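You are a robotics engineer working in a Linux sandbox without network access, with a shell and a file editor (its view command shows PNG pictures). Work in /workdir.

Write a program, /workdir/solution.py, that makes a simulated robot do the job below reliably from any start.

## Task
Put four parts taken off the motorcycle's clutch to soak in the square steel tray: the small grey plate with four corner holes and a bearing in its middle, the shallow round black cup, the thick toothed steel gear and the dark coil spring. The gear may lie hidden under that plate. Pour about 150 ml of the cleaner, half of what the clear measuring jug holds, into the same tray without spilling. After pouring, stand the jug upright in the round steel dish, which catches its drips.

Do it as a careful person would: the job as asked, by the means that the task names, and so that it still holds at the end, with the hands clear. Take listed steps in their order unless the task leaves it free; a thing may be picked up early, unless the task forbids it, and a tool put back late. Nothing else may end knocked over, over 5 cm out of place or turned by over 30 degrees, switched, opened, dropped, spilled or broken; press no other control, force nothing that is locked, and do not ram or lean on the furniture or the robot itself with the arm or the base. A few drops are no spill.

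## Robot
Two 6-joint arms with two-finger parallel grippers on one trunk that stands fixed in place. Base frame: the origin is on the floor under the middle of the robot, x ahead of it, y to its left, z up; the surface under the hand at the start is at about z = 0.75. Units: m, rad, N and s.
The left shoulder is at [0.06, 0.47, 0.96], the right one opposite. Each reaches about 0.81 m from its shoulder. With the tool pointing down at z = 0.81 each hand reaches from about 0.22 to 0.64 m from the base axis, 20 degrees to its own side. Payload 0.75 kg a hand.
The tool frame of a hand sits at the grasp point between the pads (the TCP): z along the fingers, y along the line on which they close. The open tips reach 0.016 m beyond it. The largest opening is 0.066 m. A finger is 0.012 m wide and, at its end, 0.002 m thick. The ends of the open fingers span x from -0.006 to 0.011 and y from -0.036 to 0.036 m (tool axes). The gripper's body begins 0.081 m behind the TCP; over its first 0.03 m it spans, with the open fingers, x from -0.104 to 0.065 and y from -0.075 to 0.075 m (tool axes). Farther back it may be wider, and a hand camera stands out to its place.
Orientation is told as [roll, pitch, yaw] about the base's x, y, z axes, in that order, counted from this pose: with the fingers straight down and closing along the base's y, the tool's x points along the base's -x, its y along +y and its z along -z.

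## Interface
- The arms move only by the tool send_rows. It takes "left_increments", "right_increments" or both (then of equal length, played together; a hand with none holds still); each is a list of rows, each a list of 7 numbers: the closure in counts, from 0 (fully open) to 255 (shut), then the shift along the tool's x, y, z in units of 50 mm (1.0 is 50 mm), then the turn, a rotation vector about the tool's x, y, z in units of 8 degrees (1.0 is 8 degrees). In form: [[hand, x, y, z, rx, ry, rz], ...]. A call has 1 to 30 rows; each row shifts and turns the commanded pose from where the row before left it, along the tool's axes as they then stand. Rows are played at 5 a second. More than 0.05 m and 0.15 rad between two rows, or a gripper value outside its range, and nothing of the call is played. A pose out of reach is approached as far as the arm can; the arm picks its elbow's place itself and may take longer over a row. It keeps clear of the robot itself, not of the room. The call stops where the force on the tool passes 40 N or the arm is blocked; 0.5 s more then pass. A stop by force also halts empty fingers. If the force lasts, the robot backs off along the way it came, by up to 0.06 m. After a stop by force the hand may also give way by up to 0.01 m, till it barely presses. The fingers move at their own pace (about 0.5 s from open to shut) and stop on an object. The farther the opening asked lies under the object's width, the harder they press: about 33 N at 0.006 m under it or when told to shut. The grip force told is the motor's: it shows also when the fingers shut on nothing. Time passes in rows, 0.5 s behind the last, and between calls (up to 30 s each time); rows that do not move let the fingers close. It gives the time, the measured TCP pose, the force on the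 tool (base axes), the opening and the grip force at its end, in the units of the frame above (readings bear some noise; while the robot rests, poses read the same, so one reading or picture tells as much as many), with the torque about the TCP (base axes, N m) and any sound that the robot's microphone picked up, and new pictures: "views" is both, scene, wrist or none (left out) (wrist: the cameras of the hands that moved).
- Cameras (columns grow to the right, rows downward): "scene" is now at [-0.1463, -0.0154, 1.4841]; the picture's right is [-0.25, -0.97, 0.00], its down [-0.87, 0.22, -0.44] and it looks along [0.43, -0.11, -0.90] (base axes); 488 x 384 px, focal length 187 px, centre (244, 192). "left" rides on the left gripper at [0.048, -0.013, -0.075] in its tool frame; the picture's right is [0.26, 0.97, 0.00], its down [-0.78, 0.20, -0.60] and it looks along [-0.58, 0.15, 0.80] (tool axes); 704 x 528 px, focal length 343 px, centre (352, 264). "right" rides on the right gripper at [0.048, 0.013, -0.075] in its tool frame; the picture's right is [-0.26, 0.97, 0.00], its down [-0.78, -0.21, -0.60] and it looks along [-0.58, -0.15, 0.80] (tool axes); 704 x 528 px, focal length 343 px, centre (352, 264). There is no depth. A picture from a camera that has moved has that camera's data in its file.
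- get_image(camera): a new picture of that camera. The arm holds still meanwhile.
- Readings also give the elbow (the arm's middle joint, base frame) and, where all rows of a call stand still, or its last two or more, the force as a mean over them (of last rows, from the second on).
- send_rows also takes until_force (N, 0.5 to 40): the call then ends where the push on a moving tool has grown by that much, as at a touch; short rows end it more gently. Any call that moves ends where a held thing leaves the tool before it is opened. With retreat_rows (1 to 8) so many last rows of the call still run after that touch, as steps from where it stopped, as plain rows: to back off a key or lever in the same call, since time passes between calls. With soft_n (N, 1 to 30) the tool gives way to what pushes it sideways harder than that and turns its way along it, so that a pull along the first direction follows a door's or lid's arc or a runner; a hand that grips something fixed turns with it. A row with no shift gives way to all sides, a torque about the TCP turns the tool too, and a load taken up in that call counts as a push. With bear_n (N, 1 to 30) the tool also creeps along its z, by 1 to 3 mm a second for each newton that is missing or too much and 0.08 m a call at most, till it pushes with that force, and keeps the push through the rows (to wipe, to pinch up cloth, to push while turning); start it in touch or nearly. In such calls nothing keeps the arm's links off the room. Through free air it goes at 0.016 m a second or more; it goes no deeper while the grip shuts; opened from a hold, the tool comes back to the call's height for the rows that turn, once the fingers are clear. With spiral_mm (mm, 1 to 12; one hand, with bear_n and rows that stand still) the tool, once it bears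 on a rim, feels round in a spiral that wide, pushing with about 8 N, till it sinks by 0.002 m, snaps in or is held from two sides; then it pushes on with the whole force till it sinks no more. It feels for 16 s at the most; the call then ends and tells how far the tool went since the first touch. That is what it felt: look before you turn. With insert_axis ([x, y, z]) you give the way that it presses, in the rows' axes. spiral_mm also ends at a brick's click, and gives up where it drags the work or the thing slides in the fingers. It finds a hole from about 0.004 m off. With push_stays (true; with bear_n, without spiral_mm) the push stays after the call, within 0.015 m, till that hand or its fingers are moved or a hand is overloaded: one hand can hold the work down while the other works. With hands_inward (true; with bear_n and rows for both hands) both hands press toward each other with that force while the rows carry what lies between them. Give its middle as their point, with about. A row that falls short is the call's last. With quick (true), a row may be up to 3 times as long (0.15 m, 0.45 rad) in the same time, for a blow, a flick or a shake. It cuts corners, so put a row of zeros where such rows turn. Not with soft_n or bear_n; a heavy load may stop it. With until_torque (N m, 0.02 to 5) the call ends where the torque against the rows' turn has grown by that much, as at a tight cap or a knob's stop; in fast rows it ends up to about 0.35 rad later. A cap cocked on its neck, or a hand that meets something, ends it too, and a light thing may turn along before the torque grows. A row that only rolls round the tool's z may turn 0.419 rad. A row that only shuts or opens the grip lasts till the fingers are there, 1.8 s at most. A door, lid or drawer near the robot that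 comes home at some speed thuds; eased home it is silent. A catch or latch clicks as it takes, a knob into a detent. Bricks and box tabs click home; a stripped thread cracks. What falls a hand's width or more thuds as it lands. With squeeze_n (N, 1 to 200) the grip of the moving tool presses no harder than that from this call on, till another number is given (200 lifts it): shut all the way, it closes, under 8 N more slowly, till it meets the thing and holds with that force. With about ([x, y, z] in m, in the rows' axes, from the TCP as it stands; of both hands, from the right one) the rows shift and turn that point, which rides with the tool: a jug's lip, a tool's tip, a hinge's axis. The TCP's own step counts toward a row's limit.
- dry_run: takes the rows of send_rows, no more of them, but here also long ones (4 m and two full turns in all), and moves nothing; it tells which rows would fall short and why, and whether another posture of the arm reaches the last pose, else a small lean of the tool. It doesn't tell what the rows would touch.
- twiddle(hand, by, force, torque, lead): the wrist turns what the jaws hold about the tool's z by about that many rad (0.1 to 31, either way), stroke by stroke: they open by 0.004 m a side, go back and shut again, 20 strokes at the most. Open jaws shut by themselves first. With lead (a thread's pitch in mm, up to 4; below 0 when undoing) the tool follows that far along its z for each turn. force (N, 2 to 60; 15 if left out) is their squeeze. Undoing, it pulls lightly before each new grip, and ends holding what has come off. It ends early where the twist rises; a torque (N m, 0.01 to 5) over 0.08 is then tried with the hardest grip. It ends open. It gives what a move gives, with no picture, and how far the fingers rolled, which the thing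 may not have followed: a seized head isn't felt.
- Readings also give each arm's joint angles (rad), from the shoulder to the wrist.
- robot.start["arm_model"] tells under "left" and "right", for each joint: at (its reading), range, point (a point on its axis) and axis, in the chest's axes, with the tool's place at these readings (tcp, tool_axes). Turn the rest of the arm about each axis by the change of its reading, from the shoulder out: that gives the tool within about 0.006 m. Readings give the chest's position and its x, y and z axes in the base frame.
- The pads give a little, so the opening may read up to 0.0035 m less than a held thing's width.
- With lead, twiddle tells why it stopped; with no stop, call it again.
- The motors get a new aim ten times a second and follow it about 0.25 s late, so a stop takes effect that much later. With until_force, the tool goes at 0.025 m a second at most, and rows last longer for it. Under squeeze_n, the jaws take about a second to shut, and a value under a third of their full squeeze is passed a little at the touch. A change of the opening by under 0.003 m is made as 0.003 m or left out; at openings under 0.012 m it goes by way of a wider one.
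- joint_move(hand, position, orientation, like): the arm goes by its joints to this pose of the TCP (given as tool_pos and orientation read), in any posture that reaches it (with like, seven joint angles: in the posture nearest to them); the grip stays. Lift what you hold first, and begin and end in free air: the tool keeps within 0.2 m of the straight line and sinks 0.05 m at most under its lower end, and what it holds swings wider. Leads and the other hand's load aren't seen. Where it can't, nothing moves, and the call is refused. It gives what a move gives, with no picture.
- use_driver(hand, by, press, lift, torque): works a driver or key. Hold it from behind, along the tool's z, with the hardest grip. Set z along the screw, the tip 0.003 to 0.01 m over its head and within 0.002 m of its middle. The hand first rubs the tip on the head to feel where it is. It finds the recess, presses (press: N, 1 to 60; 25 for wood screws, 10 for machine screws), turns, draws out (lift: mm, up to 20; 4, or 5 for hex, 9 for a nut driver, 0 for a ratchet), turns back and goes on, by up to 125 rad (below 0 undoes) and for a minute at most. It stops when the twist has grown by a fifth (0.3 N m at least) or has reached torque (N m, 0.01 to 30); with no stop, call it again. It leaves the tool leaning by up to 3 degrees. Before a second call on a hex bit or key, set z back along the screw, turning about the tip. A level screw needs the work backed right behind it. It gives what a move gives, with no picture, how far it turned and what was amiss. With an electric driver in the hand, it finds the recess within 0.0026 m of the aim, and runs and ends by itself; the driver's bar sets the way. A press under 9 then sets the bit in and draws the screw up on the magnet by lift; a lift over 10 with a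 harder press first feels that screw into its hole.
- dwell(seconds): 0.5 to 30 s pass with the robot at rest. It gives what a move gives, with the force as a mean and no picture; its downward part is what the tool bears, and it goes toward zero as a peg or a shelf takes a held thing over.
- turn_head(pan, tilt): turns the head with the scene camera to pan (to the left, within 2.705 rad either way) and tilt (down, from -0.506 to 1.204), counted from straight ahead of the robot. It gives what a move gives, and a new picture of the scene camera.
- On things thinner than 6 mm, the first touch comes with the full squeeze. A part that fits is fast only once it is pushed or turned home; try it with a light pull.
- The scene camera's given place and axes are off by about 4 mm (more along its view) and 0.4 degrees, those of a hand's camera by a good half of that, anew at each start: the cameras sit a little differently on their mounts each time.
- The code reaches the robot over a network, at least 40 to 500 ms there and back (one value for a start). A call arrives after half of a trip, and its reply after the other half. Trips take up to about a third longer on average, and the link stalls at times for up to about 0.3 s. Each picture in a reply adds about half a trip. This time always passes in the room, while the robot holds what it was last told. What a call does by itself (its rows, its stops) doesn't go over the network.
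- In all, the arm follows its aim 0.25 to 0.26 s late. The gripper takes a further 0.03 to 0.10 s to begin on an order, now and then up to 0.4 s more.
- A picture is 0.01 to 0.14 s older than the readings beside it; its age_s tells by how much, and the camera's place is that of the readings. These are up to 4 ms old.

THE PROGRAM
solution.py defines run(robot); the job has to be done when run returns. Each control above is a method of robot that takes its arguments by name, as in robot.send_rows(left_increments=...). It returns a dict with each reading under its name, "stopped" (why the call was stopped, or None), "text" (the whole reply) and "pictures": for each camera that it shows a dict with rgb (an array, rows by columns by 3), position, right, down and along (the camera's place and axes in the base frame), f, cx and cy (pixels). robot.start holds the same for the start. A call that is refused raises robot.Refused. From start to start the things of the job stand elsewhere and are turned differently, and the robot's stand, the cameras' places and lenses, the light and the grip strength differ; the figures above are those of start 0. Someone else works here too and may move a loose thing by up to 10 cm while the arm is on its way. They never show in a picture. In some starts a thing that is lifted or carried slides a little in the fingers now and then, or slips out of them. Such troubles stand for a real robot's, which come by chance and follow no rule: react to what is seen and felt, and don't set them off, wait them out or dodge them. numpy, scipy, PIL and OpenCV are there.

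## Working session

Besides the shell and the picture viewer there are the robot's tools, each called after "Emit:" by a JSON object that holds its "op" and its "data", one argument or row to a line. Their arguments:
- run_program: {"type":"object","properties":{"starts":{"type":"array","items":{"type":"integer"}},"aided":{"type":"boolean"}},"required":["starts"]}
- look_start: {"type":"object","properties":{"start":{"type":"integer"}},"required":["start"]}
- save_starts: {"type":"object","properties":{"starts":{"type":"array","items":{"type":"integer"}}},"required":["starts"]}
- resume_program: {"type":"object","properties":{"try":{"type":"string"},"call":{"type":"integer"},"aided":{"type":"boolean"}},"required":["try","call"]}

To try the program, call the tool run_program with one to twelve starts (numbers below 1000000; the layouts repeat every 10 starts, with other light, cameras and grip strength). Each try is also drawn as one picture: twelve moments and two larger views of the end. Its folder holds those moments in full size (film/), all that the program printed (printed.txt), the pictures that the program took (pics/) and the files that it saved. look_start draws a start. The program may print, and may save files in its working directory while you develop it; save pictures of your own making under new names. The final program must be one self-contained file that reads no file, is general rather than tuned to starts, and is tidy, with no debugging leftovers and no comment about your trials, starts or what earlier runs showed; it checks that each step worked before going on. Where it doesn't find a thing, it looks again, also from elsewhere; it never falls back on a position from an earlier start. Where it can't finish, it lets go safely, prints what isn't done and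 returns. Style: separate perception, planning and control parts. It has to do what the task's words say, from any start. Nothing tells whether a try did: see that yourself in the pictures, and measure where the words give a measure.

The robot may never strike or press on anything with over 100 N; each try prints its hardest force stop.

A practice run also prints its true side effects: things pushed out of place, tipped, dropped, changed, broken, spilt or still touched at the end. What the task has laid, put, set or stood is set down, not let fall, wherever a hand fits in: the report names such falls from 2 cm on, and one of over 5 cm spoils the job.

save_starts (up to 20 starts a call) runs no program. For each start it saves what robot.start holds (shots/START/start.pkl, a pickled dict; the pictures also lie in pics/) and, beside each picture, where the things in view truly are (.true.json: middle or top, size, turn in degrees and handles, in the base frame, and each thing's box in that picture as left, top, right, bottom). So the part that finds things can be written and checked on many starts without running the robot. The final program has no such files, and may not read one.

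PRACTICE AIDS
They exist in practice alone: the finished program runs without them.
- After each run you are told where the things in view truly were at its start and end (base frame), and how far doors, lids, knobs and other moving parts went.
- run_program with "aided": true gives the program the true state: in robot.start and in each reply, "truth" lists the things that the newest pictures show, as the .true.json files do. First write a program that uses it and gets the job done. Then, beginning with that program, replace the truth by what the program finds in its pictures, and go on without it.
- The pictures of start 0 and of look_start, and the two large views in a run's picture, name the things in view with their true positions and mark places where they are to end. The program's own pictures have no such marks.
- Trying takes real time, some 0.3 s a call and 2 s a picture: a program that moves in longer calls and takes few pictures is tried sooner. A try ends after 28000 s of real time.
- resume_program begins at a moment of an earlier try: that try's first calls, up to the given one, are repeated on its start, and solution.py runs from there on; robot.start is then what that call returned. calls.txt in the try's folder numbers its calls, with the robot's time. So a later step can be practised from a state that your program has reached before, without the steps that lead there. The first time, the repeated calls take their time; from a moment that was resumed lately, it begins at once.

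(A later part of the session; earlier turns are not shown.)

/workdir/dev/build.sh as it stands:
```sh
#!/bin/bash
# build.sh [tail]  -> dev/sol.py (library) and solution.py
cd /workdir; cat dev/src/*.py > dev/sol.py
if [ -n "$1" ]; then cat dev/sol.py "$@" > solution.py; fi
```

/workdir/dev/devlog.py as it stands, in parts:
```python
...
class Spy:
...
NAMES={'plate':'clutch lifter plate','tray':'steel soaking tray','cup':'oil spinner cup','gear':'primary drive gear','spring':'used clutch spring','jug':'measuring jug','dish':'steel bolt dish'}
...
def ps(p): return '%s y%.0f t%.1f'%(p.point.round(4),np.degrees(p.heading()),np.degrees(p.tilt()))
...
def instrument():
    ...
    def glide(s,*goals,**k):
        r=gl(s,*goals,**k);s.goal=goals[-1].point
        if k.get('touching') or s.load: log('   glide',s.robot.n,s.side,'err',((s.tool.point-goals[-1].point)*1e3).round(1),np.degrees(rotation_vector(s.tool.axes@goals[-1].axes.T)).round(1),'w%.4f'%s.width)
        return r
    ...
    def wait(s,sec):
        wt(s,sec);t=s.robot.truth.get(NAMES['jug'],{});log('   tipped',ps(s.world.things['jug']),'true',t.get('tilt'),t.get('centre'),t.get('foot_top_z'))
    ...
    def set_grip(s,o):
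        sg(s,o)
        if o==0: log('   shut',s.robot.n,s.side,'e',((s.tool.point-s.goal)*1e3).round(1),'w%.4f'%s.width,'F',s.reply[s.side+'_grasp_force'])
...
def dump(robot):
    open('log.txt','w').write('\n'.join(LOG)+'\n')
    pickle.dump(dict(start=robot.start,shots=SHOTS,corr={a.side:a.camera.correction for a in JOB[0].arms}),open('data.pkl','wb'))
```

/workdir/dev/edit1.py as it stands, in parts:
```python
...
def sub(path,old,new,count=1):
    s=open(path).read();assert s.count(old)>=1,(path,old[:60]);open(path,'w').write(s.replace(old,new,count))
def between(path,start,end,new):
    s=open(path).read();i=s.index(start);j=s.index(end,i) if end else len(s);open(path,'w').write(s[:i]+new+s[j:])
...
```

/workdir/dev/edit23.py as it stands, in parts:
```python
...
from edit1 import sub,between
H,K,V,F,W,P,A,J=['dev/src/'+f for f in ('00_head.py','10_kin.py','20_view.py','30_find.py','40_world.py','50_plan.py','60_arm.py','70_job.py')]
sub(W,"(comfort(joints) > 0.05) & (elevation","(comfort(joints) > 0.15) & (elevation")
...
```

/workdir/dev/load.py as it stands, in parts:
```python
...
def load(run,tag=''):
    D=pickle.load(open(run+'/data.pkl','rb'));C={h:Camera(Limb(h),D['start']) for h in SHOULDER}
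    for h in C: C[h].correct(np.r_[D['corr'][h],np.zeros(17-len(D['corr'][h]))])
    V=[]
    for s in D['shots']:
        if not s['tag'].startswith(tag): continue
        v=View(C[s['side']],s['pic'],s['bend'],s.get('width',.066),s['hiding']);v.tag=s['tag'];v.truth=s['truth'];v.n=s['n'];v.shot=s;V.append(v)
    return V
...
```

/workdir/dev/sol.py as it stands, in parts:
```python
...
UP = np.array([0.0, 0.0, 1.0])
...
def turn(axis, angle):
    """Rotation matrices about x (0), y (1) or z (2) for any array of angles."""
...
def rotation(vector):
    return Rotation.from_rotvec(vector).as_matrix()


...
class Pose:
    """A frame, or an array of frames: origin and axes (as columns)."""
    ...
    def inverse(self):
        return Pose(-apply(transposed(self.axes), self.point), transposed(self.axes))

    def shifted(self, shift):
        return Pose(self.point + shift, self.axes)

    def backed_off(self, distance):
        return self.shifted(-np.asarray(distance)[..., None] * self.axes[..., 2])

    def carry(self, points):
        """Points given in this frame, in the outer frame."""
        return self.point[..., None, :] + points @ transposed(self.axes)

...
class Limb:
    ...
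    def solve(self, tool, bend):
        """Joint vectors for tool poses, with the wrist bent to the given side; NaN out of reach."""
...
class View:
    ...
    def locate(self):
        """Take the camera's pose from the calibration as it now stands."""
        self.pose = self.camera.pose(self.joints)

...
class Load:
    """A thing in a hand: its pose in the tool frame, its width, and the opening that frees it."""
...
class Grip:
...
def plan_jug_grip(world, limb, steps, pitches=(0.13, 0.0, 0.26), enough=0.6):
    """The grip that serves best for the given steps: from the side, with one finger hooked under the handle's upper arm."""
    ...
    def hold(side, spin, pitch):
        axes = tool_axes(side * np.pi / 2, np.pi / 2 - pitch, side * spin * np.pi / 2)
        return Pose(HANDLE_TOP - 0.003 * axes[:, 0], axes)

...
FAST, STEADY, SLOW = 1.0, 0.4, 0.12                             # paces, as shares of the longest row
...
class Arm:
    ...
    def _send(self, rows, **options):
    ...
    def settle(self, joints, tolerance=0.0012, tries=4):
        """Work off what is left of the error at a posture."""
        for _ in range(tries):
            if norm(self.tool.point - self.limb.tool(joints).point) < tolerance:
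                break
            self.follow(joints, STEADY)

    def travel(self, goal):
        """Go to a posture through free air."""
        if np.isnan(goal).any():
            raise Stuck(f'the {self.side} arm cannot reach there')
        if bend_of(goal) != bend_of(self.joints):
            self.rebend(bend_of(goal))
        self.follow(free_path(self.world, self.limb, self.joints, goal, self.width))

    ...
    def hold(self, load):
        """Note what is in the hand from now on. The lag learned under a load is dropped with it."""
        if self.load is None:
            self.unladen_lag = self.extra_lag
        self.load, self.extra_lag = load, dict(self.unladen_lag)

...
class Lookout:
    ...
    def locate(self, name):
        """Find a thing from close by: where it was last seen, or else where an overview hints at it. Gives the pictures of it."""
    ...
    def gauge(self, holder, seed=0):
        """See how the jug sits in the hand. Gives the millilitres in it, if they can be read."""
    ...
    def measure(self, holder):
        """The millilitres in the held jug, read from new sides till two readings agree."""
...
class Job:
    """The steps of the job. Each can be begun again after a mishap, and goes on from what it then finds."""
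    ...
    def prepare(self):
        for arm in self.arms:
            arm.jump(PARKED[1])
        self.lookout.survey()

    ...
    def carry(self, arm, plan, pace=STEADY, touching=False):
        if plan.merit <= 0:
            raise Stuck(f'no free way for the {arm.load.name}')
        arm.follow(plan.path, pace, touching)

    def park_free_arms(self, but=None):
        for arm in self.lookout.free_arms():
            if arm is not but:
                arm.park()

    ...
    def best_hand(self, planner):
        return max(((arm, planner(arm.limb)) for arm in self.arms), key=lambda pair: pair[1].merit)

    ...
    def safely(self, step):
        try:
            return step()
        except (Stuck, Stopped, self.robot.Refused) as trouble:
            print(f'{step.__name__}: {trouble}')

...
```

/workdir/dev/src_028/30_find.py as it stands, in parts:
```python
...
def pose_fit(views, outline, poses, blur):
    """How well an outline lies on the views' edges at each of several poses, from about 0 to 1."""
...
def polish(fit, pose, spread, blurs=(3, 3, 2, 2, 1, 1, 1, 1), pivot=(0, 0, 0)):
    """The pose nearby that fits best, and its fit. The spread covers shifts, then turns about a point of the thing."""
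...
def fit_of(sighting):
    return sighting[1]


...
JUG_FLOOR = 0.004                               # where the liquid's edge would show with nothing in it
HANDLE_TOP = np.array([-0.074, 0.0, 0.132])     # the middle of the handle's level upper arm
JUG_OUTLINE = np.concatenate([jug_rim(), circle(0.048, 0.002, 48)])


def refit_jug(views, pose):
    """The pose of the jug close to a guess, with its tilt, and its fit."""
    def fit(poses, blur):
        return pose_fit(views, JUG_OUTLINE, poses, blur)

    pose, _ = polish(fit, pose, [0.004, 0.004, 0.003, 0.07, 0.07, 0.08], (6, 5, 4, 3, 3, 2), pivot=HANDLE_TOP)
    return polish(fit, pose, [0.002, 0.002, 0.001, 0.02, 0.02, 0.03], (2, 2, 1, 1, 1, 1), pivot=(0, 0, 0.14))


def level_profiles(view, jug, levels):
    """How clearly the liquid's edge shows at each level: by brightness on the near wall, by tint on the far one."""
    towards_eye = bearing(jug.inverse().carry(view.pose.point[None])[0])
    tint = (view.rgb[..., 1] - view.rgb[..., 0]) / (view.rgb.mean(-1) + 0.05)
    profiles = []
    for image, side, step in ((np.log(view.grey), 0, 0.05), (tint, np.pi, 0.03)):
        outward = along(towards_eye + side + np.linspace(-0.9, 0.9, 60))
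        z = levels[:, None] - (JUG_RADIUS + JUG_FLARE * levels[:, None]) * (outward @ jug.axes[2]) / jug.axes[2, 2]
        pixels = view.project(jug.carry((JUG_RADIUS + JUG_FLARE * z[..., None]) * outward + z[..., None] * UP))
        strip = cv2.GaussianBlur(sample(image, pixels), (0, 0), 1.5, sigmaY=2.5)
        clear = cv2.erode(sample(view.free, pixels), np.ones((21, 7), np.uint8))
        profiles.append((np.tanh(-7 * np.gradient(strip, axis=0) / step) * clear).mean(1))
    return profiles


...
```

Emit:
{"op": "run_program", "data": {
  "starts": [76,70],
  "aided": true
}}

```text
start 76: the program ran to its end; ended at 777 s after 351 calls; force stops 0; side effects: none; picture: runs/032_start76/film.png
truly, at the start (base frame, m): clutch lifter plate middle [0.632, 0.066, 0.774], turned -112.0 degrees; steel soaking tray middle [0.328, 0.212, 0.77], turned 63.0 degrees; oil spinner cup middle [0.585, 0.044, 0.76], turned -90.0 degrees; primary drive gear middle [0.639, 0.079, 0.76], turned -90.0 degrees; used clutch spring middle [0.572, 0.2, 0.759], turned -90.0 degrees; measuring jug middle [0.389, -0.1, 0.822], turned -90.0 degrees; steel bolt dish middle [0.524, -0.3, 0.766], turned 16.0 degrees; wire brush middle [0.265, -0.27, 0.77], turned 88.0 degrees; blue plastic scraper middle [0.374, -0.244, 0.761], turned 85.0 degrees
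truly, at the end (base frame, m): clutch lifter plate middle [0.632, 0.066, 0.774], turned -112.0 degrees; steel soaking tray middle [0.328, 0.212, 0.77], turned 63.0 degrees; oil spinner cup middle [0.585, 0.044, 0.76], turned -90.0 degrees; primary drive gear middle [0.639, 0.079, 0.76], turned -90.0 degrees; used clutch spring middle [0.572, 0.2, 0.759], turned -90.0 degrees; measuring jug middle [0.54, -0.158, 0.822], turned -140.0 degrees; steel bolt dish middle [0.524, -0.3, 0.766], turned 16.0 degrees; blue plastic scraper middle [0.374, -0.244, 0.761], turned 85.0 degrees; wire brush middle [0.265, -0.27, 0.77], turned 88.0 degrees; small washer middle [0.683, -0.225, 0.751], turned -90.0 degrees; black side panel middle [0.653, 0.051, 0.762], turned -90.0 degrees; clutch flange bolt middle [0.667, 0.034, 0.757], turned 75.0 degrees; clutch flange bolt middle [0.683, 0.045, 0.757], turned 64.0 degrees; new friction plate middle [0.515, -0.498, 0.76], turned -57.0 degrees; new friction plate middle [0.515, -0.497, 0.757], turned -68.0 degrees; new friction plate middle [0.515, -0.496, 0.754], turned -79.0 degrees
right 0.3344504688671558 1
x-75 d12 p0.00 e[ 1.2  0.3 -0.3] shut 8.4 up 8.4 t2 c[-49.  69.  -5.] F33 | 19:8.4/2 15:8.6/2 12:8.8/3 10:11.3/15
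x-78 d12 p0.00 e[-0.6  0.3 -0.6] shut 10.7 up 8.0 t5 c[-48.  70.  -9.] F33 | 19:8.0/5 15:8.2/5 12:8.2/5 10:8.2/5 8:8.2/5 6:8.6/6 4:10.9/15
-0.078 0.012 0.0 trouble the jug has left the hand
x-81 d12 p0.00 e[0.6 0.4 1. ] shut 13.0 up 9.5 t11 c[-43.  74. -10.] F33 | 19:9.7/12 15:9.7/11 12:9.7/11 10:9.7/12
x-84 d12 p0.00 e[ 0.2  1.5 -0.1] shut 10.1 up 8.0 t5 c[-48.  70.  -8.] F33 | 19:8.2/5 15:8.2/5 12:8.2/5 10:8.8/7 8:10.7/15
x-87 d12 p0.00 e[ 1.  -0.3 -1.2] shut 11.1 up 9.0 t8 c[-45.  74.  -8.] F33 | 19:9.0/8 15:9.0/7 12:9.0/7 10:9.0/7 8:9.0/7 6:9.0/7 4:9.2/7
x-75 d18 p0.00 e[-0.4 -0.1 -0.5] shut 9.5 up 9.0 t5 c[-49.  72.  -5.] F33 | 19:9.0/5 15:9.2/5 12:10.1/10
x-78 d18 p0.00 e[-1.1  0.4 -0.5] shut 12.6 up 9.0 t10 c[-44.  73.  -9.] F33 | 19:9.0/9 15:10.5/16
x-81 d18 p0.00 e[1.3 0.4 0. ] shut 12.8 up 9.5 t11 c[-43.  74.  -9.] F33 | 19:9.5/11 15:9.7/11 12:9.7/11 10:9.7/11 8:9.7/11 6:9.7/11 4:9.7/11
x-84 d18 p0.00 e[0.5 0.5 0.1] shut 13.4 up 9.5 t12 c[-41.  75.  -9.] F33 | 19:9.7/12 15:9.7/11 12:9.7/11 10:9.7/11 8:9.7/11 6:9.9/11 4:11.8/18
-0.084 0.018 0.0 trouble the jug has left the hand
x-87 d18 p0.00 e[0.5 0.6 0.4] shut 13.4 up 9.0 t10 c[-44.  74.  -9.] F33 | 19:9.0/9 15:9.2/9 12:9.2/9 10:9.2/9 8:9.2/9 6:9.5/9 4:11.8/17
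x-78 d8 p0.00 e[0.5 1.2 0.8] shut 8.2 up 8.2 t1 c[-51.  69.  -5.] F33 | 19:8.2/0 15:8.2/0 12:8.4/1 10:11.1/13
x-82 d8 p0.00 e[-0.6 -0.3  0.6] shut 10.5 up 8.0 t5 c[-48.  70.  -7.] F33 | 19:8.2/5 15:8.2/5 12:8.2/4 10:8.2/4 8:8.2/4 6:8.4/5 4:11.3/16
x-76 d12 p0.13 e[-0.1  1.1  1.2] shut 8.4 up 8.4 t2 c[-50.  68.   0.] F34 | 19:8.6/2 15:8.6/2 12:9.9/13
x-80 d12 p0.13 e[-0.   0.5  0.4] shut 10.9 up 8.0 t9 c[-47.  70.  -4.] F33 | 19:8.0/9 15:8.2/9 12:8.2/9 10:8.2/9 8:8.2/9 6:8.2/8 4:8.2/8
x-84 d12 p0.13 e[0.2 0.6 0.4] shut 9.7 up 8.0 t8 c[-49.  70.  -4.] F33 | 19:8.2/8 15:8.2/8 12:8.2/8 10:8.2/8 8:8.2/8 6:8.4/8 4:11.1/18
-0.084 0.012 0.13 trouble the jug has left the hand
x-76 d12 p0.26 e[-0.3  0.9  0.1] shut 9.5 up 9.2 t2 c[-50.  66.   7.] F33 | 19:9.5/2 15:9.5/2 12:9.5/2 10:10.9/22
x-80 d12 p0.26 e[-0.1 -0.2 -1. ] shut 10.7 up 8.8 t9 c[-47.  69.   3.] F33 | 19:9.0/9 15:9.0/9 12:9.0/9 10:9.0/9 8:9.0/9 6:9.2/9 4:9.2/9
x-84 d12 p0.26 e[0.6 0.4 0.2] shut 9.9 up 9.5 t5 c[-49.  69.   5.] F33 | 19:9.5/5 15:9.7/5 12:9.7/5 10:10.1/20

start 70: the program ran to its end; ended at 816 s after 338 calls; force stops 0; side effects: none; picture: runs/032_start70/film.png
truly, at the start (base frame, m): clutch lifter plate middle [0.632, 0.066, 0.774], turned -112.0 degrees; steel soaking tray middle [0.343, 0.172, 0.77], turned -124.0 degrees; oil spinner cup middle [0.585, 0.044, 0.76], turned -90.0 degrees; primary drive gear middle [0.639, 0.079, 0.76], turned -90.0 degrees; used clutch spring middle [0.572, 0.2, 0.759], turned -90.0 degrees; measuring jug middle [0.389, -0.1, 0.822], turned -90.0 degrees; steel bolt dish middle [0.562, -0.216, 0.766], turned -173.0 degrees; wire brush middle [0.265, -0.27, 0.77], turned 88.0 degrees; blue plastic scraper middle [0.374, -0.244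, 0.761], turned 85.0 degrees; socket extension bar middle [0.644, 0.253, 0.763], turned -90.0 degrees; small nut middle [0.604, 0.393, 0.752], turned -80.0 degrees; black side panel middle [0.653, 0.051, 0.762], turned -90.0 degrees; steel socket middle [0.681, 0.122, 0.764], turned -163.0 degrees; low round stool middle [0.565, 0.553, 0.833], turned -90.0 degrees; clutch flange bolt middle [0.667, 0.034, 0.757], turned 75.0 degrees; short steel bar middle [0.706, 0.206, 0.755], turned -90.0 degrees
truly, at the end (base frame, m): clutch lifter plate middle [0.632, 0.066, 0.774], turned -112.0 degrees; steel soaking tray middle [0.343, 0.172, 0.77], turned -124.0 degrees; oil spinner cup middle [0.585, 0.044, 0.76], turned -90.0 degrees; primary drive gear middle [0.639, 0.079, 0.76], turned -90.0 degrees; used clutch spring middle [0.572, 0.2, 0.759], turned -90.0 degrees; measuring jug middle [0.504, -0.141, 0.822], turned -135.0 degrees; steel bolt dish middle [0.58, -0.249, 0.766], turned -165.0 degrees; blue plastic scraper middle [0.374, -0.244, 0.761], turned 85.0 degrees; wire brush middle [0.265, -0.27, 0.77], turned 88.0 degrees; black side panel middle [0.653, 0.051, 0.762], turned -90.0 degrees; clutch flange bolt middle [0.667, 0.034, 0.757], turned 75.0 degrees; new friction plate middle [0.515, -0.498, 0.76], turned -57.0 degrees; new friction plate middle [0.515, -0.497, 0.757], turned -68.0 degrees; new friction plate middle [0.515, -0.496, 0.754], turned -79.0 degrees; new friction plate middle [0.515, -0.495, 0.751], turned -90.0 degrees; low round stool middle [0.565, 0.553, 0.833], turned -90.0 degrees
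right 0.32676969241138326 1
x-75 d12 p0.00 e[ 0.3  0.2 -1.2] shut 8.5 up 8.5 t3 c[-52.  69.  -6.] F33 | 19:8.5/2 15:8.5/2 12:8.5/2 10:11.1/14
x-78 d12 p0.00 e[-1.3  0.4 -0.7] shut 9.7 up 8.4 t4 c[-50.  71.  -7.] F33 | 19:8.4/4 15:8.5/3 12:8.5/3 10:8.5/3 8:8.5/3 6:11.9/18
x-81 d12 p0.00 e[0.  0.6 0.2] shut 11.3 up 9.0 t9 c[-47.  74.  -9.] F33 | 19:9.0/9 15:9.1/9 12:9.1/9 10:9.1/9 8:9.1/8 6:9.2/8 4:10.9/15
-0.081 0.012 0.0 trouble the jug has left the hand
x-84 d12 p0.00 e[0.8 0.8 0.8] shut 9.2 up 8.5 t5 c[-50.  72.  -6.] F33 | 19:8.5/5 15:8.5/5 12:8.7/5 10:10.2/13
x-87 d12 p0.00 e[1.  0.5 0.5] shut 9.5 up 8.8 t4 c[-51.  71.  -6.] F34 | 19:8.8/4 15:9.0/4 12:9.2/5 10:10.8/14
x-75 d18 p0.00 e[-0.7  0.5  0.7] shut 10.5 up 9.9 t6 c[-49.  73.  -6.] F33 | 19:9.9/7 15:10.2/8 12:11.1/14
x-78 d18 p0.00 e[ 0.7 -0.7 -0.6] shut 10.6 up 9.0 t6 c[-50.  73.  -6.] F33 | 19:9.0/6 15:9.0/6 12:9.1/6 10:10.4/14
x-81 d18 p0.00 e[0.4 0.7 0.1] shut 13.4 up 9.2 t11 c[-45.  75.  -8.] F33 | 19:9.4/11 15:9.4/11 12:9.4/10 10:10.9/16
x-84 d18 p0.00 e[0.8 0.5 0.2] shut 13.9 up 9.4 t13 c[-46.  75. -10.] F33 | 19:9.5/13 15:9.7/13 12:9.7/13 10:9.7/13 8:9.7/13 6:9.7/13 4:9.8/13
-0.084 0.018 0.0 trouble the jug has left the hand
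x-87 d18 p0.00 e[-1.3  0.6 -0.7] shut 13.7 up 9.2 t9 c[-49.  75.  -7.] F33 | 19:9.2/9 15:9.2/9 12:9.4/9 10:9.9/13
x-78 d8 p0.00 e[0.2 0.  0.3] shut 8.3 up 8.3 t1 c[-54.  69.  -5.] F33 | 19:8.3/1 15:8.4/1 12:8.5/2 10:9.9/8
x-82 d8 p0.00 e[0.2 0.4 0.3] shut 8.5 up 8.3 t3 c[-52.  70.  -7.] F33 | 19:8.3/3 15:8.3/3 12:8.3/3 10:8.3/3 8:11.1/15
x-76 d12 p0.13 e[-0.8  0.3 -0. ] shut 8.7 up 8.7 t1 c[-53.  68.  -0.] F32 | 19:8.8/1 15:8.8/1 12:9.9/12
x-80 d12 p0.13 e[-0.9  0.3 -0.2] shut 10.2 up 8.1 t8 c[-50.  71.  -4.] F32 | 19:8.3/7 15:8.3/7 12:8.3/7 10:8.4/7 8:8.4/7 6:8.4/7 4:8.8/8
-0.08 0.012 0.13 trouble the jug has left the hand
x-84 d12 p0.13 e[ 0.7 -0.3  0.2] shut 10.1 up 8.5 t7 c[-51.  71.  -4.] F33 | 19:8.5/7 15:8.5/7 12:8.5/7 10:8.7/7 8:8.7/7 6:8.7/7 4:11.5/19
x-76 d12 p0.26 e[ 0.1 -0.6  0.4] shut 10.1 up 8.5 t10 c[-52.  70.  -1.] F33 | 19:8.5/17 15:8.5/16 12:8.5/16 10:10.5/21
x-80 d12 p0.26 e[-1.2 -0.3  0.7] shut 9.9 up 9.2 t4 c[-51.  68.   4.] F33 | 19:9.4/4 15:9.5/4 12:9.5/4 10:9.7/4 8:9.7/4 6:11.9/19
x-84 d12 p0.26 e[ 1.3 -0.2  0.4] shut 10.2 up 9.8 t5 c[-52.  69.   3.] F33 | 19:9.9/5 15:9.9/4 12:10.4/22
```

```bash
cd /workdir; cat > dev/x21.py <<'E'
def run(robot):
    robot=Spy(robot);SPY.append(robot);instrument()
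    try:
        job=Job(robot);job.prepare();W=job.world
        job.lookout.locate('jug');job.park_free_arms()
        jug=W.things['jug']
        arm,plan=job.best_hand(lambda limb: plan_jug_grip(W,limb,(),(0.0,)))
        rel=jug.inverse()@plan.tool
        arm.set_grip(0.03)
        arm.travel(arm.limb.solve(plan.tool.backed_off(.055).shifted(.04*UP),plan.bend))
        def T(): return robot.truth[NAMES['jug']]
        def st(tag): print(tag,'w%.1f'%(arm.width*1e3),'t',T().get('tilt'),(arm.tool.inverse().carry(np.array([T()['centre']]))[0]*1e3).round(0),T()['foot_top_z'],'M',np.round(arm.tool.axes.T@arm.reply[arm.side+'_moment'],2),'F',arm.reply[arm.side+'_grasp_force'])
        axes=turn(1,-.14)@rel.axes
        tool=jug@Pose(np.array([-.079,0,.132])-.003*axes[:,0]+.01*axes[:,2],axes)
        arm.settle(arm.glide(tool.backed_off(.045)))
        arm.glide(tool.backed_off(.025),pace=SLOW)
        there=arm.glide(tool,pace=SLOW,touching=True);arm.settle(there,.0016,tries=3)
        arm.set_grip(0);st('shut')
        arm.hold(Load('jug',arm.tool.inverse()@jug,.008,.03,True))
        arm.settle(arm.glide(tool.shifted(.07*UP),pace=2*SLOW),.004);st('up')
        print(job.lookout.measure(arm))
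        for sq in (8,5,3,2,1):
            for k in range(2):
                arm._send([[255,0,0,0,0,0,0]]*3,squeeze_n=sq);st('sq%d'%sq)
            if T().get('tilt',0)>35: break
        arm._send([[255,0,0,0,0,0,0]]*6,squeeze_n=22);st('back')
        job.safely(lambda: job.lookout.gauge(arm));job.park_free_arms()
        top=arm.tool;t=np.radians(T()['tilt'])
        for a in np.linspace(0,t,7)[1:]:
            arm.glide(Pose(top.point,rotation(-a*jug.axes[:,1])@top.axes));st('roll%.0f'%np.degrees(a))
        arm.wait(5);st('wait')
        for sq in (18,14,11,8):
            arm._send([[255,0,0,0,0,0,0]]*8,squeeze_n=sq);st('sq%d'%sq)
            if T().get('tilt',0)>15: break
    except Exception: print(traceback.format_exc()[-700:])
    finally: dump(robot)
E
dev/build.sh dev/devlog.py dev/x21.py; grep -h 'refit_jug' runs/02[789]_*/log.txt runs/030_start7[0145]/log.txt | grep -o ' f0\.[0-9]*' | sort | uniq -c | tr '\n' ' '
```

```text
      1  f0.17       1  f0.20       1  f0.23       4  f0.26       4  f0.27       5  f0.28      20  f0.29      29  f0.30      31  f0.31      36  f0.32      50  f0.33      39  f0.34      22  f0.35      13  f0.36       8  f0.37       7  f0.38       4  f0.39       2  f0.40 
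```

Emit:
{"op": "run_program", "data": {
  "starts": [76,70],
  "aided": true
}}

```text
start 76: the program ran to its end; ended at 184 s after 83 calls; force stops 0; side effects: oil jug tipped; spilled 29 ml or g; oil jug is still touched; something was spilt; picture: runs/033_start76/film.png
truly, at the start (base frame, m): clutch lifter plate middle [0.632, 0.066, 0.774], turned -112.0 degrees; steel soaking tray middle [0.328, 0.212, 0.77], turned 63.0 degrees; oil spinner cup middle [0.585, 0.044, 0.76], turned -90.0 degrees; primary drive gear middle [0.639, 0.079, 0.76], turned -90.0 degrees; used clutch spring middle [0.572, 0.2, 0.759], turned -90.0 degrees; measuring jug middle [0.389, -0.1, 0.822], turned -90.0 degrees; steel bolt dish middle [0.524, -0.3, 0.766], turned 16.0 degrees; wire brush middle [0.265, -0.27, 0.77], turned 88.0 degrees; blue plastic scraper middle [0.374, -0.244, 0.761], turned 85.0 degrees
truly, at the end (base frame, m): clutch lifter plate middle [0.632, 0.066, 0.774], turned -112.0 degrees; steel soaking tray middle [0.328, 0.212, 0.77], turned 63.0 degrees; oil spinner cup middle [0.585, 0.044, 0.76], turned -90.0 degrees; primary drive gear middle [0.639, 0.079, 0.76], turned -90.0 degrees; used clutch spring middle [0.572, 0.2, 0.759], turned -90.0 degrees; measuring jug middle [0.385, -0.164, 0.86], turned -99.0 degrees; steel bolt dish middle [0.524, -0.3, 0.766], turned 16.0 degrees; blue plastic scraper middle [0.374, -0.244, 0.761], turned 85.0 degrees; wire brush middle [0.265, -0.27, 0.77], turned 88.0 degrees; black side panel middle [0.653, 0.051, 0.762], turned -90.0 degrees; clutch flange bolt middle [0.667, 0.034, 0.757], turned 75.0 degrees; new friction plate middle [0.515, -0.498, 0.76], turned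 -57.0 degrees; clutch flange bolt middle [0.683, 0.045, 0.757], turned 64.0 degrees; clutch flange bolt middle [0.686, 0.057, 0.757], turned 61.0 degrees; clutch flange bolt middle [0.686, 0.071, 0.758], turned 56.0 degrees; oily grey rag middle [0.29, -0.55, 0.758], its own corners [[0.351, -0.473, 0.751], [0.385, -0.562, 0.751], [0.261, -0.656, 0.751], [0.201, -0.539, 0.749]], 72% lying open
shut w12.0 t 1 [-52.  66. -10.] [0.749, 0.897] M [ 0.12 -0.13 -0.  ] F 32.6
up w7.8 t 5 [-47.  70.  -8.] [0.806, 0.968] M [-0.55 -0.08 -0.23] F 32.8
298.20022475017254
sq8 w8.2 t 5 [-48.  70.  -7.] [0.806, 0.968] M [ 0.38 -0.01 -0.24] F 8.7
sq8 w8.4 t 6 [-47.  70.  -7.] [0.804, 0.969] M [ 0.38  0.02 -0.26] F 8.8
sq5 w12.0 t 19 [-30.  79.  -5.] [0.776, 0.976] M [ 0.11  0.13 -0.25] F 8.0
sq5 w12.2 t 20 [-28.  80.  -4.] [0.774, 0.976] M [ 0.27 -0.02 -0.17] F 7.0
sq3 w14.3 t 33 [-14.  86.  -7.] [0.757, 0.978] M [ 0.3  -0.03 -0.15] F 4.5
sq3 w14.5 t 33 [-13.  87.  -7.] [0.757, 0.978] M [ 0.3   0.02 -0.13] F 4.5
sq2 w14.5 t 33 [-13.  86.  -7.] [0.757, 0.978] M [ 0.29 -0.04 -0.16] F 4.7
sq2 w14.5 t 33 [-13.  86.  -7.] [0.757, 0.978] M [ 0.25 -0.02 -0.12] F 4.4
sq1 w14.5 t 58 [ 14.  93. -14.] [0.744, 0.972] M [ 0.07 -0.08 -0.03] F 2.2
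sq1 w14.5 t 58 [ 14.  93. -14.] [0.745, 0.971] M [ 0.   -0.04  0.02] F 2.3
Traceback (most recent call last):
  File "solution.py", line 2065, in run
    arm._send([[255,0,0,0,0,0,0]]*6,squeeze_n=22);st('back')
    ~~~~~~~~~^^^^^^^^^^^^^^^^^^^^^^^^^^^^^^^^^^^^
  File "solution.py", line 1332, in _send
    raise Stopped(trouble)
<run_path>.Stopped: the jug has left the hand

start 70: the program ran to its end; ended at 282 s after 116 calls; force stops 0; side effects: oil jug is still touched; picture: runs/033_start70/film.png
truly, at the start (base frame, m): clutch lifter plate middle [0.632, 0.066, 0.774], turned -112.0 degrees; steel soaking tray middle [0.343, 0.172, 0.77], turned -124.0 degrees; oil spinner cup middle [0.585, 0.044, 0.76], turned -90.0 degrees; primary drive gear middle [0.639, 0.079, 0.76], turned -90.0 degrees; used clutch spring middle [0.572, 0.2, 0.759], turned -90.0 degrees; measuring jug middle [0.389, -0.1, 0.822], turned -90.0 degrees; steel bolt dish middle [0.562, -0.216, 0.766], turned -173.0 degrees; wire brush middle [0.265, -0.27, 0.77], turned 88.0 degrees; blue plastic scraper middle [0.374, -0.244, 0.761], turned 85.0 degrees; socket extension bar middle [0.644, 0.253, 0.763], turned -90.0 degrees; small nut middle [0.604, 0.393, 0.752], turned -80.0 degrees; black side panel middle [0.653, 0.051, 0.762], turned -90.0 degrees; steel socket middle [0.681, 0.122, 0.764], turned -163.0 degrees; low round stool middle [0.565, 0.553, 0.833], turned -90.0 degrees; clutch flange bolt middle [0.667, 0.034, 0.757], turned 75.0 degrees; short steel bar middle [0.706, 0.206, 0.755], turned -90.0 degrees
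truly, at the end (base frame, m): clutch lifter plate middle [0.632, 0.066, 0.774], turned -112.0 degrees; steel soaking tray middle [0.343, 0.172, 0.77], turned -124.0 degrees; oil spinner cup middle [0.585, 0.044, 0.76], turned -90.0 degrees; measuring jug middle [0.391, -0.111, 0.883], turned -108.0 degrees; steel bolt dish middle [0.562, -0.216, 0.766], turned -173.0 degrees; blue plastic scraper middle [0.374, -0.244, 0.761], turned 85.0 degrees; wire brush middle [0.265, -0.27, 0.77], turned 88.0 degrees; small washer middle [0.683, -0.225, 0.751], turned -90.0 degrees; black side panel middle [0.653, 0.051, 0.762], turned -90.0 degrees; clutch flange bolt middle [0.667, 0.034, 0.757], turned 75.0 degrees; low round stool middle [0.565, 0.553, 0.833], turned -90.0 degrees; new friction plate middle [0.515, -0.498, 0.76], turned -57.0 degrees; new friction plate middle [0.515, -0.497, 0.757], turned -68.0 degrees; new friction plate middle [0.515, -0.496, 0.754], turned -79.0 degrees; new friction plate middle [0.515, -0.495, 0.751], turned -90.0 degrees; clutch flange bolt middle [0.683, 0.045, 0.757], turned 64.0 degrees
shut w10.6 t 0 [-55.  67. -10.] [0.75, 0.896] M [ 0.08 -0.18  0.05] F 32.6
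up w7.8 t 5 [-51.  70.  -8.] [0.807, 0.968] M [-0.37 -0.17 -0.34] F 32.9
296.7057038588088
sq8 w11.3 t 17 [-36.  79.  -5.] [0.78, 0.976] M [ 0.3   0.23 -0.24] F 8.5
sq8 w11.3 t 17 [-36.  79.  -5.] [0.78, 0.976] M [ 0.29  0.29 -0.26] F 7.8
sq5 w11.6 t 18 [-34.  80.  -5.] [0.778, 0.976] M [ 0.14 -0.13 -0.28] F 7.2
sq5 w11.6 t 18 [-35.  80.  -5.] [0.778, 0.976] M [ 0.14 -0.12 -0.27] F 7.5
sq3 w15.1 t 31 [-18.  86.  -6.] [0.759, 0.979] M [ 0.05 -0.16 -0.14] F 5.6
sq3 w15.1 t 31 [-17.  85.  -5.] [0.76, 0.979] M [-0.39 -0.02 -0.09] F 5.3
sq2 w15.4 t 33 [-14.  87.  -5.] [0.757, 0.979] M [ 0.06 -0.09 -0.16] F 4.0
sq2 w15.4 t 33 [-14.  87.  -5.] [0.758, 0.979] M [ 0.07 -0.12 -0.18] F 4.6
sq1 w15.8 t 36 [-11.  87.  -6.] [0.755, 0.979] M [ 0.37  0.23 -0.05] F 3.3
sq1 w15.8 t 36 [-11.  87.  -6.] [0.755, 0.979] M [ 0.3   0.21 -0.06] F 3.6
back w14.1 t 34 [-16.  87.  -6.] [0.757, 0.979] M [ 0.08 -0.1  -0.19] F 18.1
roll6 w14.1 t 28 [-16.  87.  -6.] [0.762, 0.981] M [-0.01 -0.14 -0.2 ] F 17.3
roll11 w14.1 t 24 [-15.  87.  -6.] [0.769, 0.983] M [ 0.4  -0.01 -0.25] F 17.5
roll17 w14.1 t 20 [-15.  87.  -6.] [0.772, 0.98] M [ 0.34 -0.16 -0.37] F 17.8
roll23 w14.1 t 16 [-16.  87.  -7.] [0.786, 0.984] M [ 0.23 -0.08 -0.37] F 17.7
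roll28 w14.1 t 14 [-15.  87.  -7.] [0.797, 0.983] M [ 0.03 -0.14 -0.42] F 17.6
roll34 w14.1 t 14 [-15.  87.  -6.] [0.808, 0.981] M [ 0.2   0.04 -0.39] F 17.9
wait w14.1 t 13 [-15.  87.  -6.] [0.81, 0.982] M [ 0.11  0.03 -0.4 ] F 18.2
sq18 w14.1 t 13 [-14.  88.  -6.] [0.811, 0.982] M [ 0.11  0.   -0.43] F 18.2
sq14 w14.1 t 14 [-14.  88.  -6.] [0.81, 0.982] M [ 0.41 -0.01 -0.4 ] F 13.4
sq11 w14.1 t 14 [-15.  88.  -6.] [0.811, 0.982] M [ 0.35  0.05 -0.4 ] F 13.6
sq8 w18.1 t 18 [ 6. 88. -4.] [0.781, 0.984] M [ 0.19 -0.19 -0.22] F 9.1
```

```bash
cd /workdir; cp -r dev/src dev/src_030; cat dev/edit1.py | head -30; cat dev/src/40_world.py; grep -h -B1 -A3 'plan_rim_grip\|turn_jug' runs/028_start52/log.txt | head -8; grep -h -A8 '> .* turn_jug' runs/028_start52/log.txt | tail -3;  grep -h 'shut' runs/028_start52/log.txt
```

```text
import re
def sub(path,old,new,count=1):
    s=open(path).read();assert s.count(old)>=1,(path,old[:60]);open(path,'w').write(s.replace(old,new,count))
def between(path,start,end,new):
    s=open(path).read();i=s.index(start);j=s.index(end,i) if end else len(s);open(path,'w').write(s[:i]+new+s[j:])
if __name__=='__main__':
    H,K,W,P,A,J=['dev/src/'+f for f in ('00_head.py','10_kin.py','40_world.py','50_plan.py','60_arm.py','70_job.py')]
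    sub(H,'import itertools\n','import copy\nimport itertools\n')
    sub(K,"FULL_OPENING = 0.066\n","""FULL_OPENING = 0.066
SHOULDER_STRENGTH = 1.22        # kg m that the shoulder lifts with some reserve
PARKED = {1: np.array([0.35, -0.3, 1.75, 0.0, 1.5, 0.0]),         # for each side that the wrist bends to
          -1: np.array([0.35, -0.3, 2.3, 0.0, -0.4, 0.0])}
""")
    between(A,"PARKED = {","ROW_SHIFT,","")
    sub(K,"    def spheres(self, joints, opening",'''    def moment(self, joints, mass, centre):
        """The kg m on the shoulder, with a mass in the hand whose centre is given in the tool frame."""
        elbow, wrist, tool = self.links(joints)
        outward = unit((wrist - self.base.point) * [1, 1, 0])
        weights = ((0.79, (self.base.point + elbow) / 2), (0.74, (elbow + wrist) / 2),
                   (0.96, wrist + 0.09 * tool.axes[..., 2]), (mass, tool.point + apply(tool.axes, centre)))
        return sum(kilograms * ((place - self.base.point) * outward).sum(-1) for kilograms, place in weights)

    def spheres(self, joints, opening''')
    sub(W,"    def in_tray(self, name):",'''    def imagined(self, **things):
        """A copy in which some things stand elsewhere and both arms are parked."""
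        other = copy.deepcopy(self)
        other.things.update(things)
        for limb in other.limbs.values():
            limb.posture = PARKED[1]
        return other
# ======================================================================================
# Planning: free space, paths and viewpoints
# ======================================================================================

class Stuck(Exception):
    """A step of the job cannot be done."""


@dataclass(frozen=True)
class Prism:
    """An upright box with rounded corners in a thing's frame; hollow where it has a wall."""
    half: tuple
    corner: float
    bottom: float
    top: float
    x: float = 0.0
    wall: float = 0.0

    def distance(self, points):
        beyond = np.abs(points[..., :2] - [self.x, 0]) - self.half + self.corner
        level = norm(np.maximum(beyond, 0)) + np.minimum(beyond.max(-1), 0) - self.corner
        if self.wall:
            level = np.abs(level + self.wall / 2) - self.wall / 2
        upright = np.maximum(points[..., 2] - self.top, self.bottom - points[..., 2])
        return np.hypot(np.maximum(level, 0), np.maximum(upright, 0)) + np.minimum(np.maximum(level, upright), 0)


def disc(radius, bottom, top, x=0.0):
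    return Prism((radius, radius), radius, bottom, top, x)


SOLIDS = {
    'tray': [Prism((0.088, 0.088), 0.02, -0.1, 0.04, wall=0.008)],
    'dish': [Prism((0.078, 0.078), 0.078, -0.1, 0.031, wall=0.016)],
    'jug': [disc(0.053, 0, 0.05), disc(0.056, 0.05, 0.11), disc(0.06, 0.11, 0.145), disc(0.016, 0.125, 0.145, 0.055),
            Prism((0.006, 0.01), 0.003, 0.03, 0.13, -0.096), Prism((0.023, 0.01), 0.003, 0.121, 0.135, -0.078)],
    'plate': [Prism((0.0275, 0.0275), 0.008, 0, 0.005), disc(0.017, 0, 0.012)],
    'cup': [disc(0.028, 0, 0.015)],
    'gear': [disc(0.029, 0, 0.015)],
    'spring': [Prism((0.017, 0.009), 0.002, 0, 0.018)],
}
DECK = Prism((0.5, 1.0), 0.0, 0.0, DECK_TOP, DECK_FRONT - 0.5)
SURVEYED = Prism((1.0, 0.38), 0.0, -1.0, 2.0, WORK_AREA[1] - 1.0)
SURROUNDINGS_TOP = 0.93         # beside the surveyed strip, taller things may stand


class World:
    """What is known of the scene: the pose of each thing's foot, and where the arms are."""

    def __init__(self):
        self.things = {}
        self.limbs = {side: Limb(side) for side in SHOULDER}

    def put(self, name, pose):
        """Note a thing's pose. What lies in the tray goes with it."""
        if name == 'tray' and name in self.things:
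            last = self.things[name]
            pose = standing(pose.point, last.heading() + wrap(4 * (pose.heading() - last.heading())) / 4)
            for inside in filter(self.in_tray, set(self.things) - {name}):
                self.things[inside] = pose @ last.inverse() @ self.things[inside]
        self.things[name] = pose

    def imagined(self, **things):
        """A copy in which some things stand elsewhere and both arms are parked."""
        other = copy.deepcopy(self)
        other.things.update(things)
        for limb in other.limbs.values():
            limb.posture = PARKED[1]
        return other

    def in_tray(self, name):
        spot = (self.things['tray'].inverse() @ self.things[name]).point
        return np.abs(spot[:2]).max() < 0.078 and spot[2] < 0.03

    def distance(self, points, ground=FLOOR, without=()):
        nearest = np.minimum(points[..., 2] - ground, DECK.distance(points))
        for name, pose in self.things.items():
            if name not in without:
                local = (points - pose.point) @ pose.axes
                for solid in SOLIDS[name]:
                    nearest = np.minimum(nearest, solid.distance(local))
        return nearest

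    def other_arm(self, limb):
        """A few spheres that cover the other arm."""
        other = self.limbs['right' if limb.side == 'left' else 'left']
        centres, radii = other.spheres(other.posture)
        keep = (radii > 0.02) | (np.arange(len(radii)) % 4 == 0)
        return centres[keep], np.maximum(radii[keep], 0.015)

    def clearance(self, limb, joints, opening=FULL_OPENING, ground=FLOOR, without=()):
        """The arm's least distance from things and from the other arm, for each posture."""
        centres, radii = limb.spheres(joints, opening)
        return np.minimum((self.distance(centres, ground, without) - radii).min(-1), self._arm_gap(limb, centres, radii))

    def headroom(self, limb, joints):
        """The arm's height above whatever unknown thing may lie under it, for each posture."""
        centres, radii = limb.spheres(joints)
        centres, radii = centres[..., :-7, :], radii[:-7]
        beside = np.clip((SURVEYED.distance(centres) + radii) / 0.04, 0, 1)
        return (centres[..., 2] - radii - CLUTTER_TOP - beside * (SURROUNDINGS_TOP - CLUTTER_TOP)).min(-1)

    def _arm_gap(self, limb, centres, radii):
        others, sizes = self.other_arm(limb)
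        keep = (radii > 0.02) | (np.arange(len(radii)) % 4 == 0)
        gaps = norm(centres[..., keep, None, :] - others) - sizes - radii[keep, None]
        return gaps.min((-1, -2)) - 0.02


def joint_line(*postures):
    """A dense path through postures."""
    legs = [np.linspace(a, b, 2 + int(np.abs(b - a).dot([30, 30, 20, 8, 10, 6])))[1:]
            for a, b in zip(postures, postures[1:])]
    return np.concatenate(legs)


def tool_line(limb, joints, *goals):
    """A dense path that takes the tool straight through poses, or None where the arm cannot."""
    legs, start = [], limb.tool(joints)
    for goal in goals:
        length = norm(goal.point - start.point) / 0.004 + norm(rotation_vector(start.axes.T @ goal.axes)) / 0.03
        legs.append(limb.solve(start.towards(goal, np.linspace(0, 1, 2 + int(length))[1:]), bend_of(joints)))
        start = goal
    path = np.concatenate(legs)
    smooth = np.abs(np.diff(path, axis=0, prepend=[joints])).max() < 0.3
    return path if smooth and comfort(path).min() > -0.05 else None


def free_path(world, limb, start, goal, opening):
    """A short path between two postures that keeps well clear of everything, lifting the arm where needed."""
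    def raised(joints, angle):
        return joints - [0, angle, 0, 0, 0, 0]

    def drawn_in(joints):
        return np.r_[joints[0], -0.1, 1.7, joints[3:]]

    lifts = (0.0, 0.1, 0.22, 0.4)
    routes = [(raised(start, a), raised(goal, b)) for a, b in sorted(itertools.product(lifts, lifts), key=sum)]
    routes += [(raised(start, a), drawn_in(start), drawn_in(goal), raised(goal, a)) for a in (0.0, 0.22)]
    best, best_shortfall = None, np.inf
    for route in routes:
        path = np.vstack([start, joint_line(start, *route, goal)])
        clear = world.clearance(limb, path, opening)
        high = world.headroom(limb, path)
        tips = limb.tool(path).point
        want_clear, want_high = [
            np.minimum(wish, np.minimum(value[0] + 0.3 * norm(tips - tips[0]), value[-1] + 0.3 * norm(tips - tips[-1])))
            for value, wish in ((clear, 0.035), (high, 0.015))]
        shortfall = max((want_clear - clear).max(), (want_high - high).max())
        if shortfall < best_shortfall and clear.min() > min(0.004, clear[0] - 0.002):
            best, best_shortfall = path, shortfall
        if best_shortfall < 0.004:
            break
    if best is None:
        raise Stuck(f'no free path for the {limb.side} arm')
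    return best


def blocked_sight(eyes, target, centres, radii):
    """Whether spheres stand between each eye and the target."""
    sight = (target - eyes)[:, None]
    share = np.clip(((centres - eyes[:, None]) * sight).sum(-1) / (sight ** 2).sum(-1), 0, 1)
    return (norm(eyes[:, None] + share[..., None] * sight - centres) < radii + 0.02).any(1)


def viewpoints(world, camera, subject, count, distances, elevations, seed=0):
    """Postures from which a camera sees the subject's points whole, near, and from different sides."""
    limb, target = camera.limb, subject.mean(0)
    start = limb.posture
    draw = np.random.default_rng(seed).uniform
    tries = 30000
    axes = tool_axes(bearing(target - limb.base.point) + draw(-1.9, 1.9, tries), draw(-0.5, 1.5, tries), draw(-3.1, 3.1, tries))
    pixels = np.c_[draw(0.3, 0.7, tries) * camera.width, draw(0.12, 0.8, tries) * camera.height]
    sight = apply(axes @ camera.mount.axes, unit(camera.rays(pixels)))
    distance, elevation = draw(*distances, tries), np.arcsin(-sight[:, 2])
    eyes = Pose(target - distance[:, None] * sight, axes @ camera.mount.axes)
    joints = limb.solve(eyes @ camera.mount.inverse(), bend_of(start))
    keep = np.flatnonzero((comfort(joints) > 0.15) & (elevation > elevations[0]) & (elevation < elevations[1]))
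    seen = sample(camera.free, camera.pixels(eyes[keep].inverse().carry(subject))).mean(1)
    merit = 6 * seen - distance[keep] / distances[1] - 0.08 * np.abs(joints[keep] - start).max(1)
    order = np.argsort(-merit)[:500]
    keep, merit = keep[order], merit[order]
    if not len(keep):
        return []
    safe = (world.headroom(limb, joints[keep]) > 0.02) & (world.clearance(limb, joints[keep]) > 0.04)
    merit = np.where(safe, merit - 3 * blocked_sight(eyes.point[keep], target, *world.other_arm(limb)), -np.inf)
    chosen = []
    while len(chosen) < count and np.isfinite(merit.max()):
        best = keep[np.argmax(merit)]
        chosen.append(joints[best])
        angle = np.arccos(np.clip(sight[keep] @ sight[best], -1, 1))
        merit = merit - 2 * np.maximum(0, 1 - angle / 0.35) - 0.05 * np.abs(joints[keep] - joints[best]).max(1)
        merit[keep == best] = -np.inf
    return chosen


   230 jug_contents V55+5 [ 0.2969 -0.0385  0.7513] y-78 t0.0 = 296.706  
> 232 482s turn_jug 
   232 plan_rim_grip 5.934 = Plan(0.86 [ 0.339 -0.     0.882] h-60 l0.31)  
   232 plan_rim_grip 5.934 = Plan(0.98 [ 0.241 -0.05   0.882] h12 l0.07)  
> 232 482s take right Plan(0.98 [ 0.241 -0.05   0.882] h12 l0.07)
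> 237 499s watch jug right
   unmoved jug V60+1 f0.26 [ 0.8 -1.5  0. ]
--
   unmoved jug V120+1 f0.34 [-0.   0.2  0. ]
   glide 443 right err [ 0.9 -0.  -0.3] [-0.3  0.2 -0.3] w0.0320
   ~FREE measuring jug @443-444 [0.273, -0.037, 0.822] -> [0.265, -0.038, 0.823] y 177.0 t 1 [[0.35, 0.36, 1.11], [0.28, -0.1, 0.88]]
   shut 58 left e [0.7 0.5 0.8] w0.0305 F 26.9
   shut 101 left e [-1.5  0.3 -0.4] w0.0542 F 27.4
   shut 139 left e [ 1.1  1.4 -0.4] w0.0573 F 26.5
   shut 178 left e [-0.3 -0.1 -0.8] w0.0170 F 26.9
   shut 243 right e [ 1.6  0.1 -0. ] w0.0040 F 27.0
   shut 272 left e [ 0.4 -1.7  0.6] w0.0085 F 26.4
   shut 444 right e [ 0.6  0.3 -1.6] w0.0032 F 27.1
   shut 479 right e [-0.2  2.3  1.4] w0.0095 F 26.9
```

```bash
cd /workdir; cat > dev/e20.py <<'E'
import sys;sys.path.insert(0,'dev')
from edit1 import sub,between
F,P,A,J=['dev/src/'+f for f in ('30_find.py','50_plan.py','60_arm.py','70_job.py')]
sub(F,"""HANDLE_TOP = np.array([-0.074, 0.0, 0.132])     # the middle of the handle's level upper arm
""","""HANDLE_TOP = np.array([-0.079, 0.0, 0.132])     # where the handle's upper arm begins to bend down
HANDLE_BEND = np.array([-0.079, 0.0, 0.115])    # the centre of that bend
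""")
between(F,"def refit_jug(","def level_profiles",'''def refit_jug(views, pose):
    """The pose of the jug about a guess, and its fit. A jug that is not there may have swung round its handle's bend."""
    def fit(poses, blur):
        return pose_fit(views, JUG_OUTLINE, poses, blur)

    def refined(swing, doubt):
        guess = pose @ Pose(HANDLE_BEND - turn(1, swing) @ HANDLE_BEND, turn(1, swing))
        rough, _ = polish(fit, guess, doubt * np.array([0.004, 0.004, 0.003, 0.07, 0.07, 0.08]), (6, 6, 4, 4, 3, 3, 2), HANDLE_TOP)
        return polish(fit, rough, [0.002, 0.002, 0.001, 0.02, 0.02, 0.03], (2, 2, 1, 1, 1, 1), pivot=(0, 0, 0.14))

    found = [refined(0.0, 1.0)]
    for swing in (0.0, 0.25, 0.5, 0.75, 1.0, -0.25, -0.5):
        if fit_of(found[-1]) > 0.25:
            break
        found.append(refined(swing, 1.7))
    return max(found, key=fit_of)


''')
E
python dev/e20.py; dev/build.sh; cat > dev/w21.py <<'E'
exec(open('dev/load.py').read())
for run in sys.argv[1:]:
    V=load('runs/'+run,'gauge');k=0
    for i in range(0,len(V)-2,3):
        vs=V[i:i+3];T=vs[-1].truth[NAMES['jug']]
        if T.get('tilt',0)<20 and len(sys.argv)<9: continue
        k+=1
        if k>4: break
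        p=Pose(*vs[-1].shot['things']['jug']);t=time.time();q,f=refit_jug(vs,p)
        print(run,vs[0].n,'model',ps(p),'->',ps(q),'f%.2f'%f,'true',T.get('tilt'),T['centre'],'%.1fs'%(time.time()-t))
E
timeout 500 python dev/w21.py 033_start70 030_start76 030_start72
```

```text
033_start70 87 model [ 0.3847 -0.0959  0.8153] y86 t4.4 -> [ 0.3747 -0.1642  0.8   ] y74 t34.0 f0.30 true 34 [0.391, -0.138, 0.867] 1.0s
033_start70 94 model [ 0.3847 -0.0959  0.8153] y86 t4.4 -> [ 0.3755 -0.1652  0.799 ] y77 t33.7 f0.27 true 34 [0.39, -0.138, 0.867] 1.0s
033_start70 100 model [ 0.3847 -0.0959  0.8153] y86 t4.4 -> [ 0.3735 -0.1643  0.7999] y74 t34.2 f0.29 true 34 [0.39, -0.138, 0.868] 0.9s
030_start76 241 model [0.3609 0.0983 0.8114] y120 t1.0 -> [ 0.4195 -0.0222  0.7915] y122 t55.5 f0.33 true 62 [0.396, 0.023, 0.852] 1.4s
030_start76 247 model [0.3609 0.0983 0.8114] y120 t1.0 -> [ 0.4232 -0.023   0.792 ] y121 t56.1 f0.28 true 62 [0.397, 0.023, 0.853] 1.2s
030_start76 253 model [0.3618 0.0984 0.8128] y120 t1.0 -> [ 0.4145 -0.0311  0.8062] y125 t62.2 f0.36 true 62 [0.397, 0.023, 0.853] 1.2s
030_start76 267 model [0.3637 0.1036 0.822 ] y120 t0.6 -> [ 0.4177 -0.026   0.8159] y122 t62.4 f0.39 true 62 [0.399, 0.028, 0.862] 1.3s
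030_start72 442 model [ 0.2923 -0.0485  0.8235] y-174 t6.8 -> [ 0.4355 -0.0533  0.815 ] y-174 t63.8 f0.31 true 66 [0.371, -0.039, 0.862] 1.3s
030_start72 449 model [ 0.2923 -0.0485  0.8235] y-174 t6.8 -> [ 0.4368 -0.0557  0.8229] y-167 t67.2 f0.28 true 66 [0.371, -0.039, 0.862] 1.6s
030_start72 455 model [ 0.2923 -0.0485  0.8235] y-174 t6.8 -> [ 0.4376 -0.0551  0.8237] y-168 t67.4 f0.34 true 66 [0.371, -0.039, 0.863] 1.7s
```

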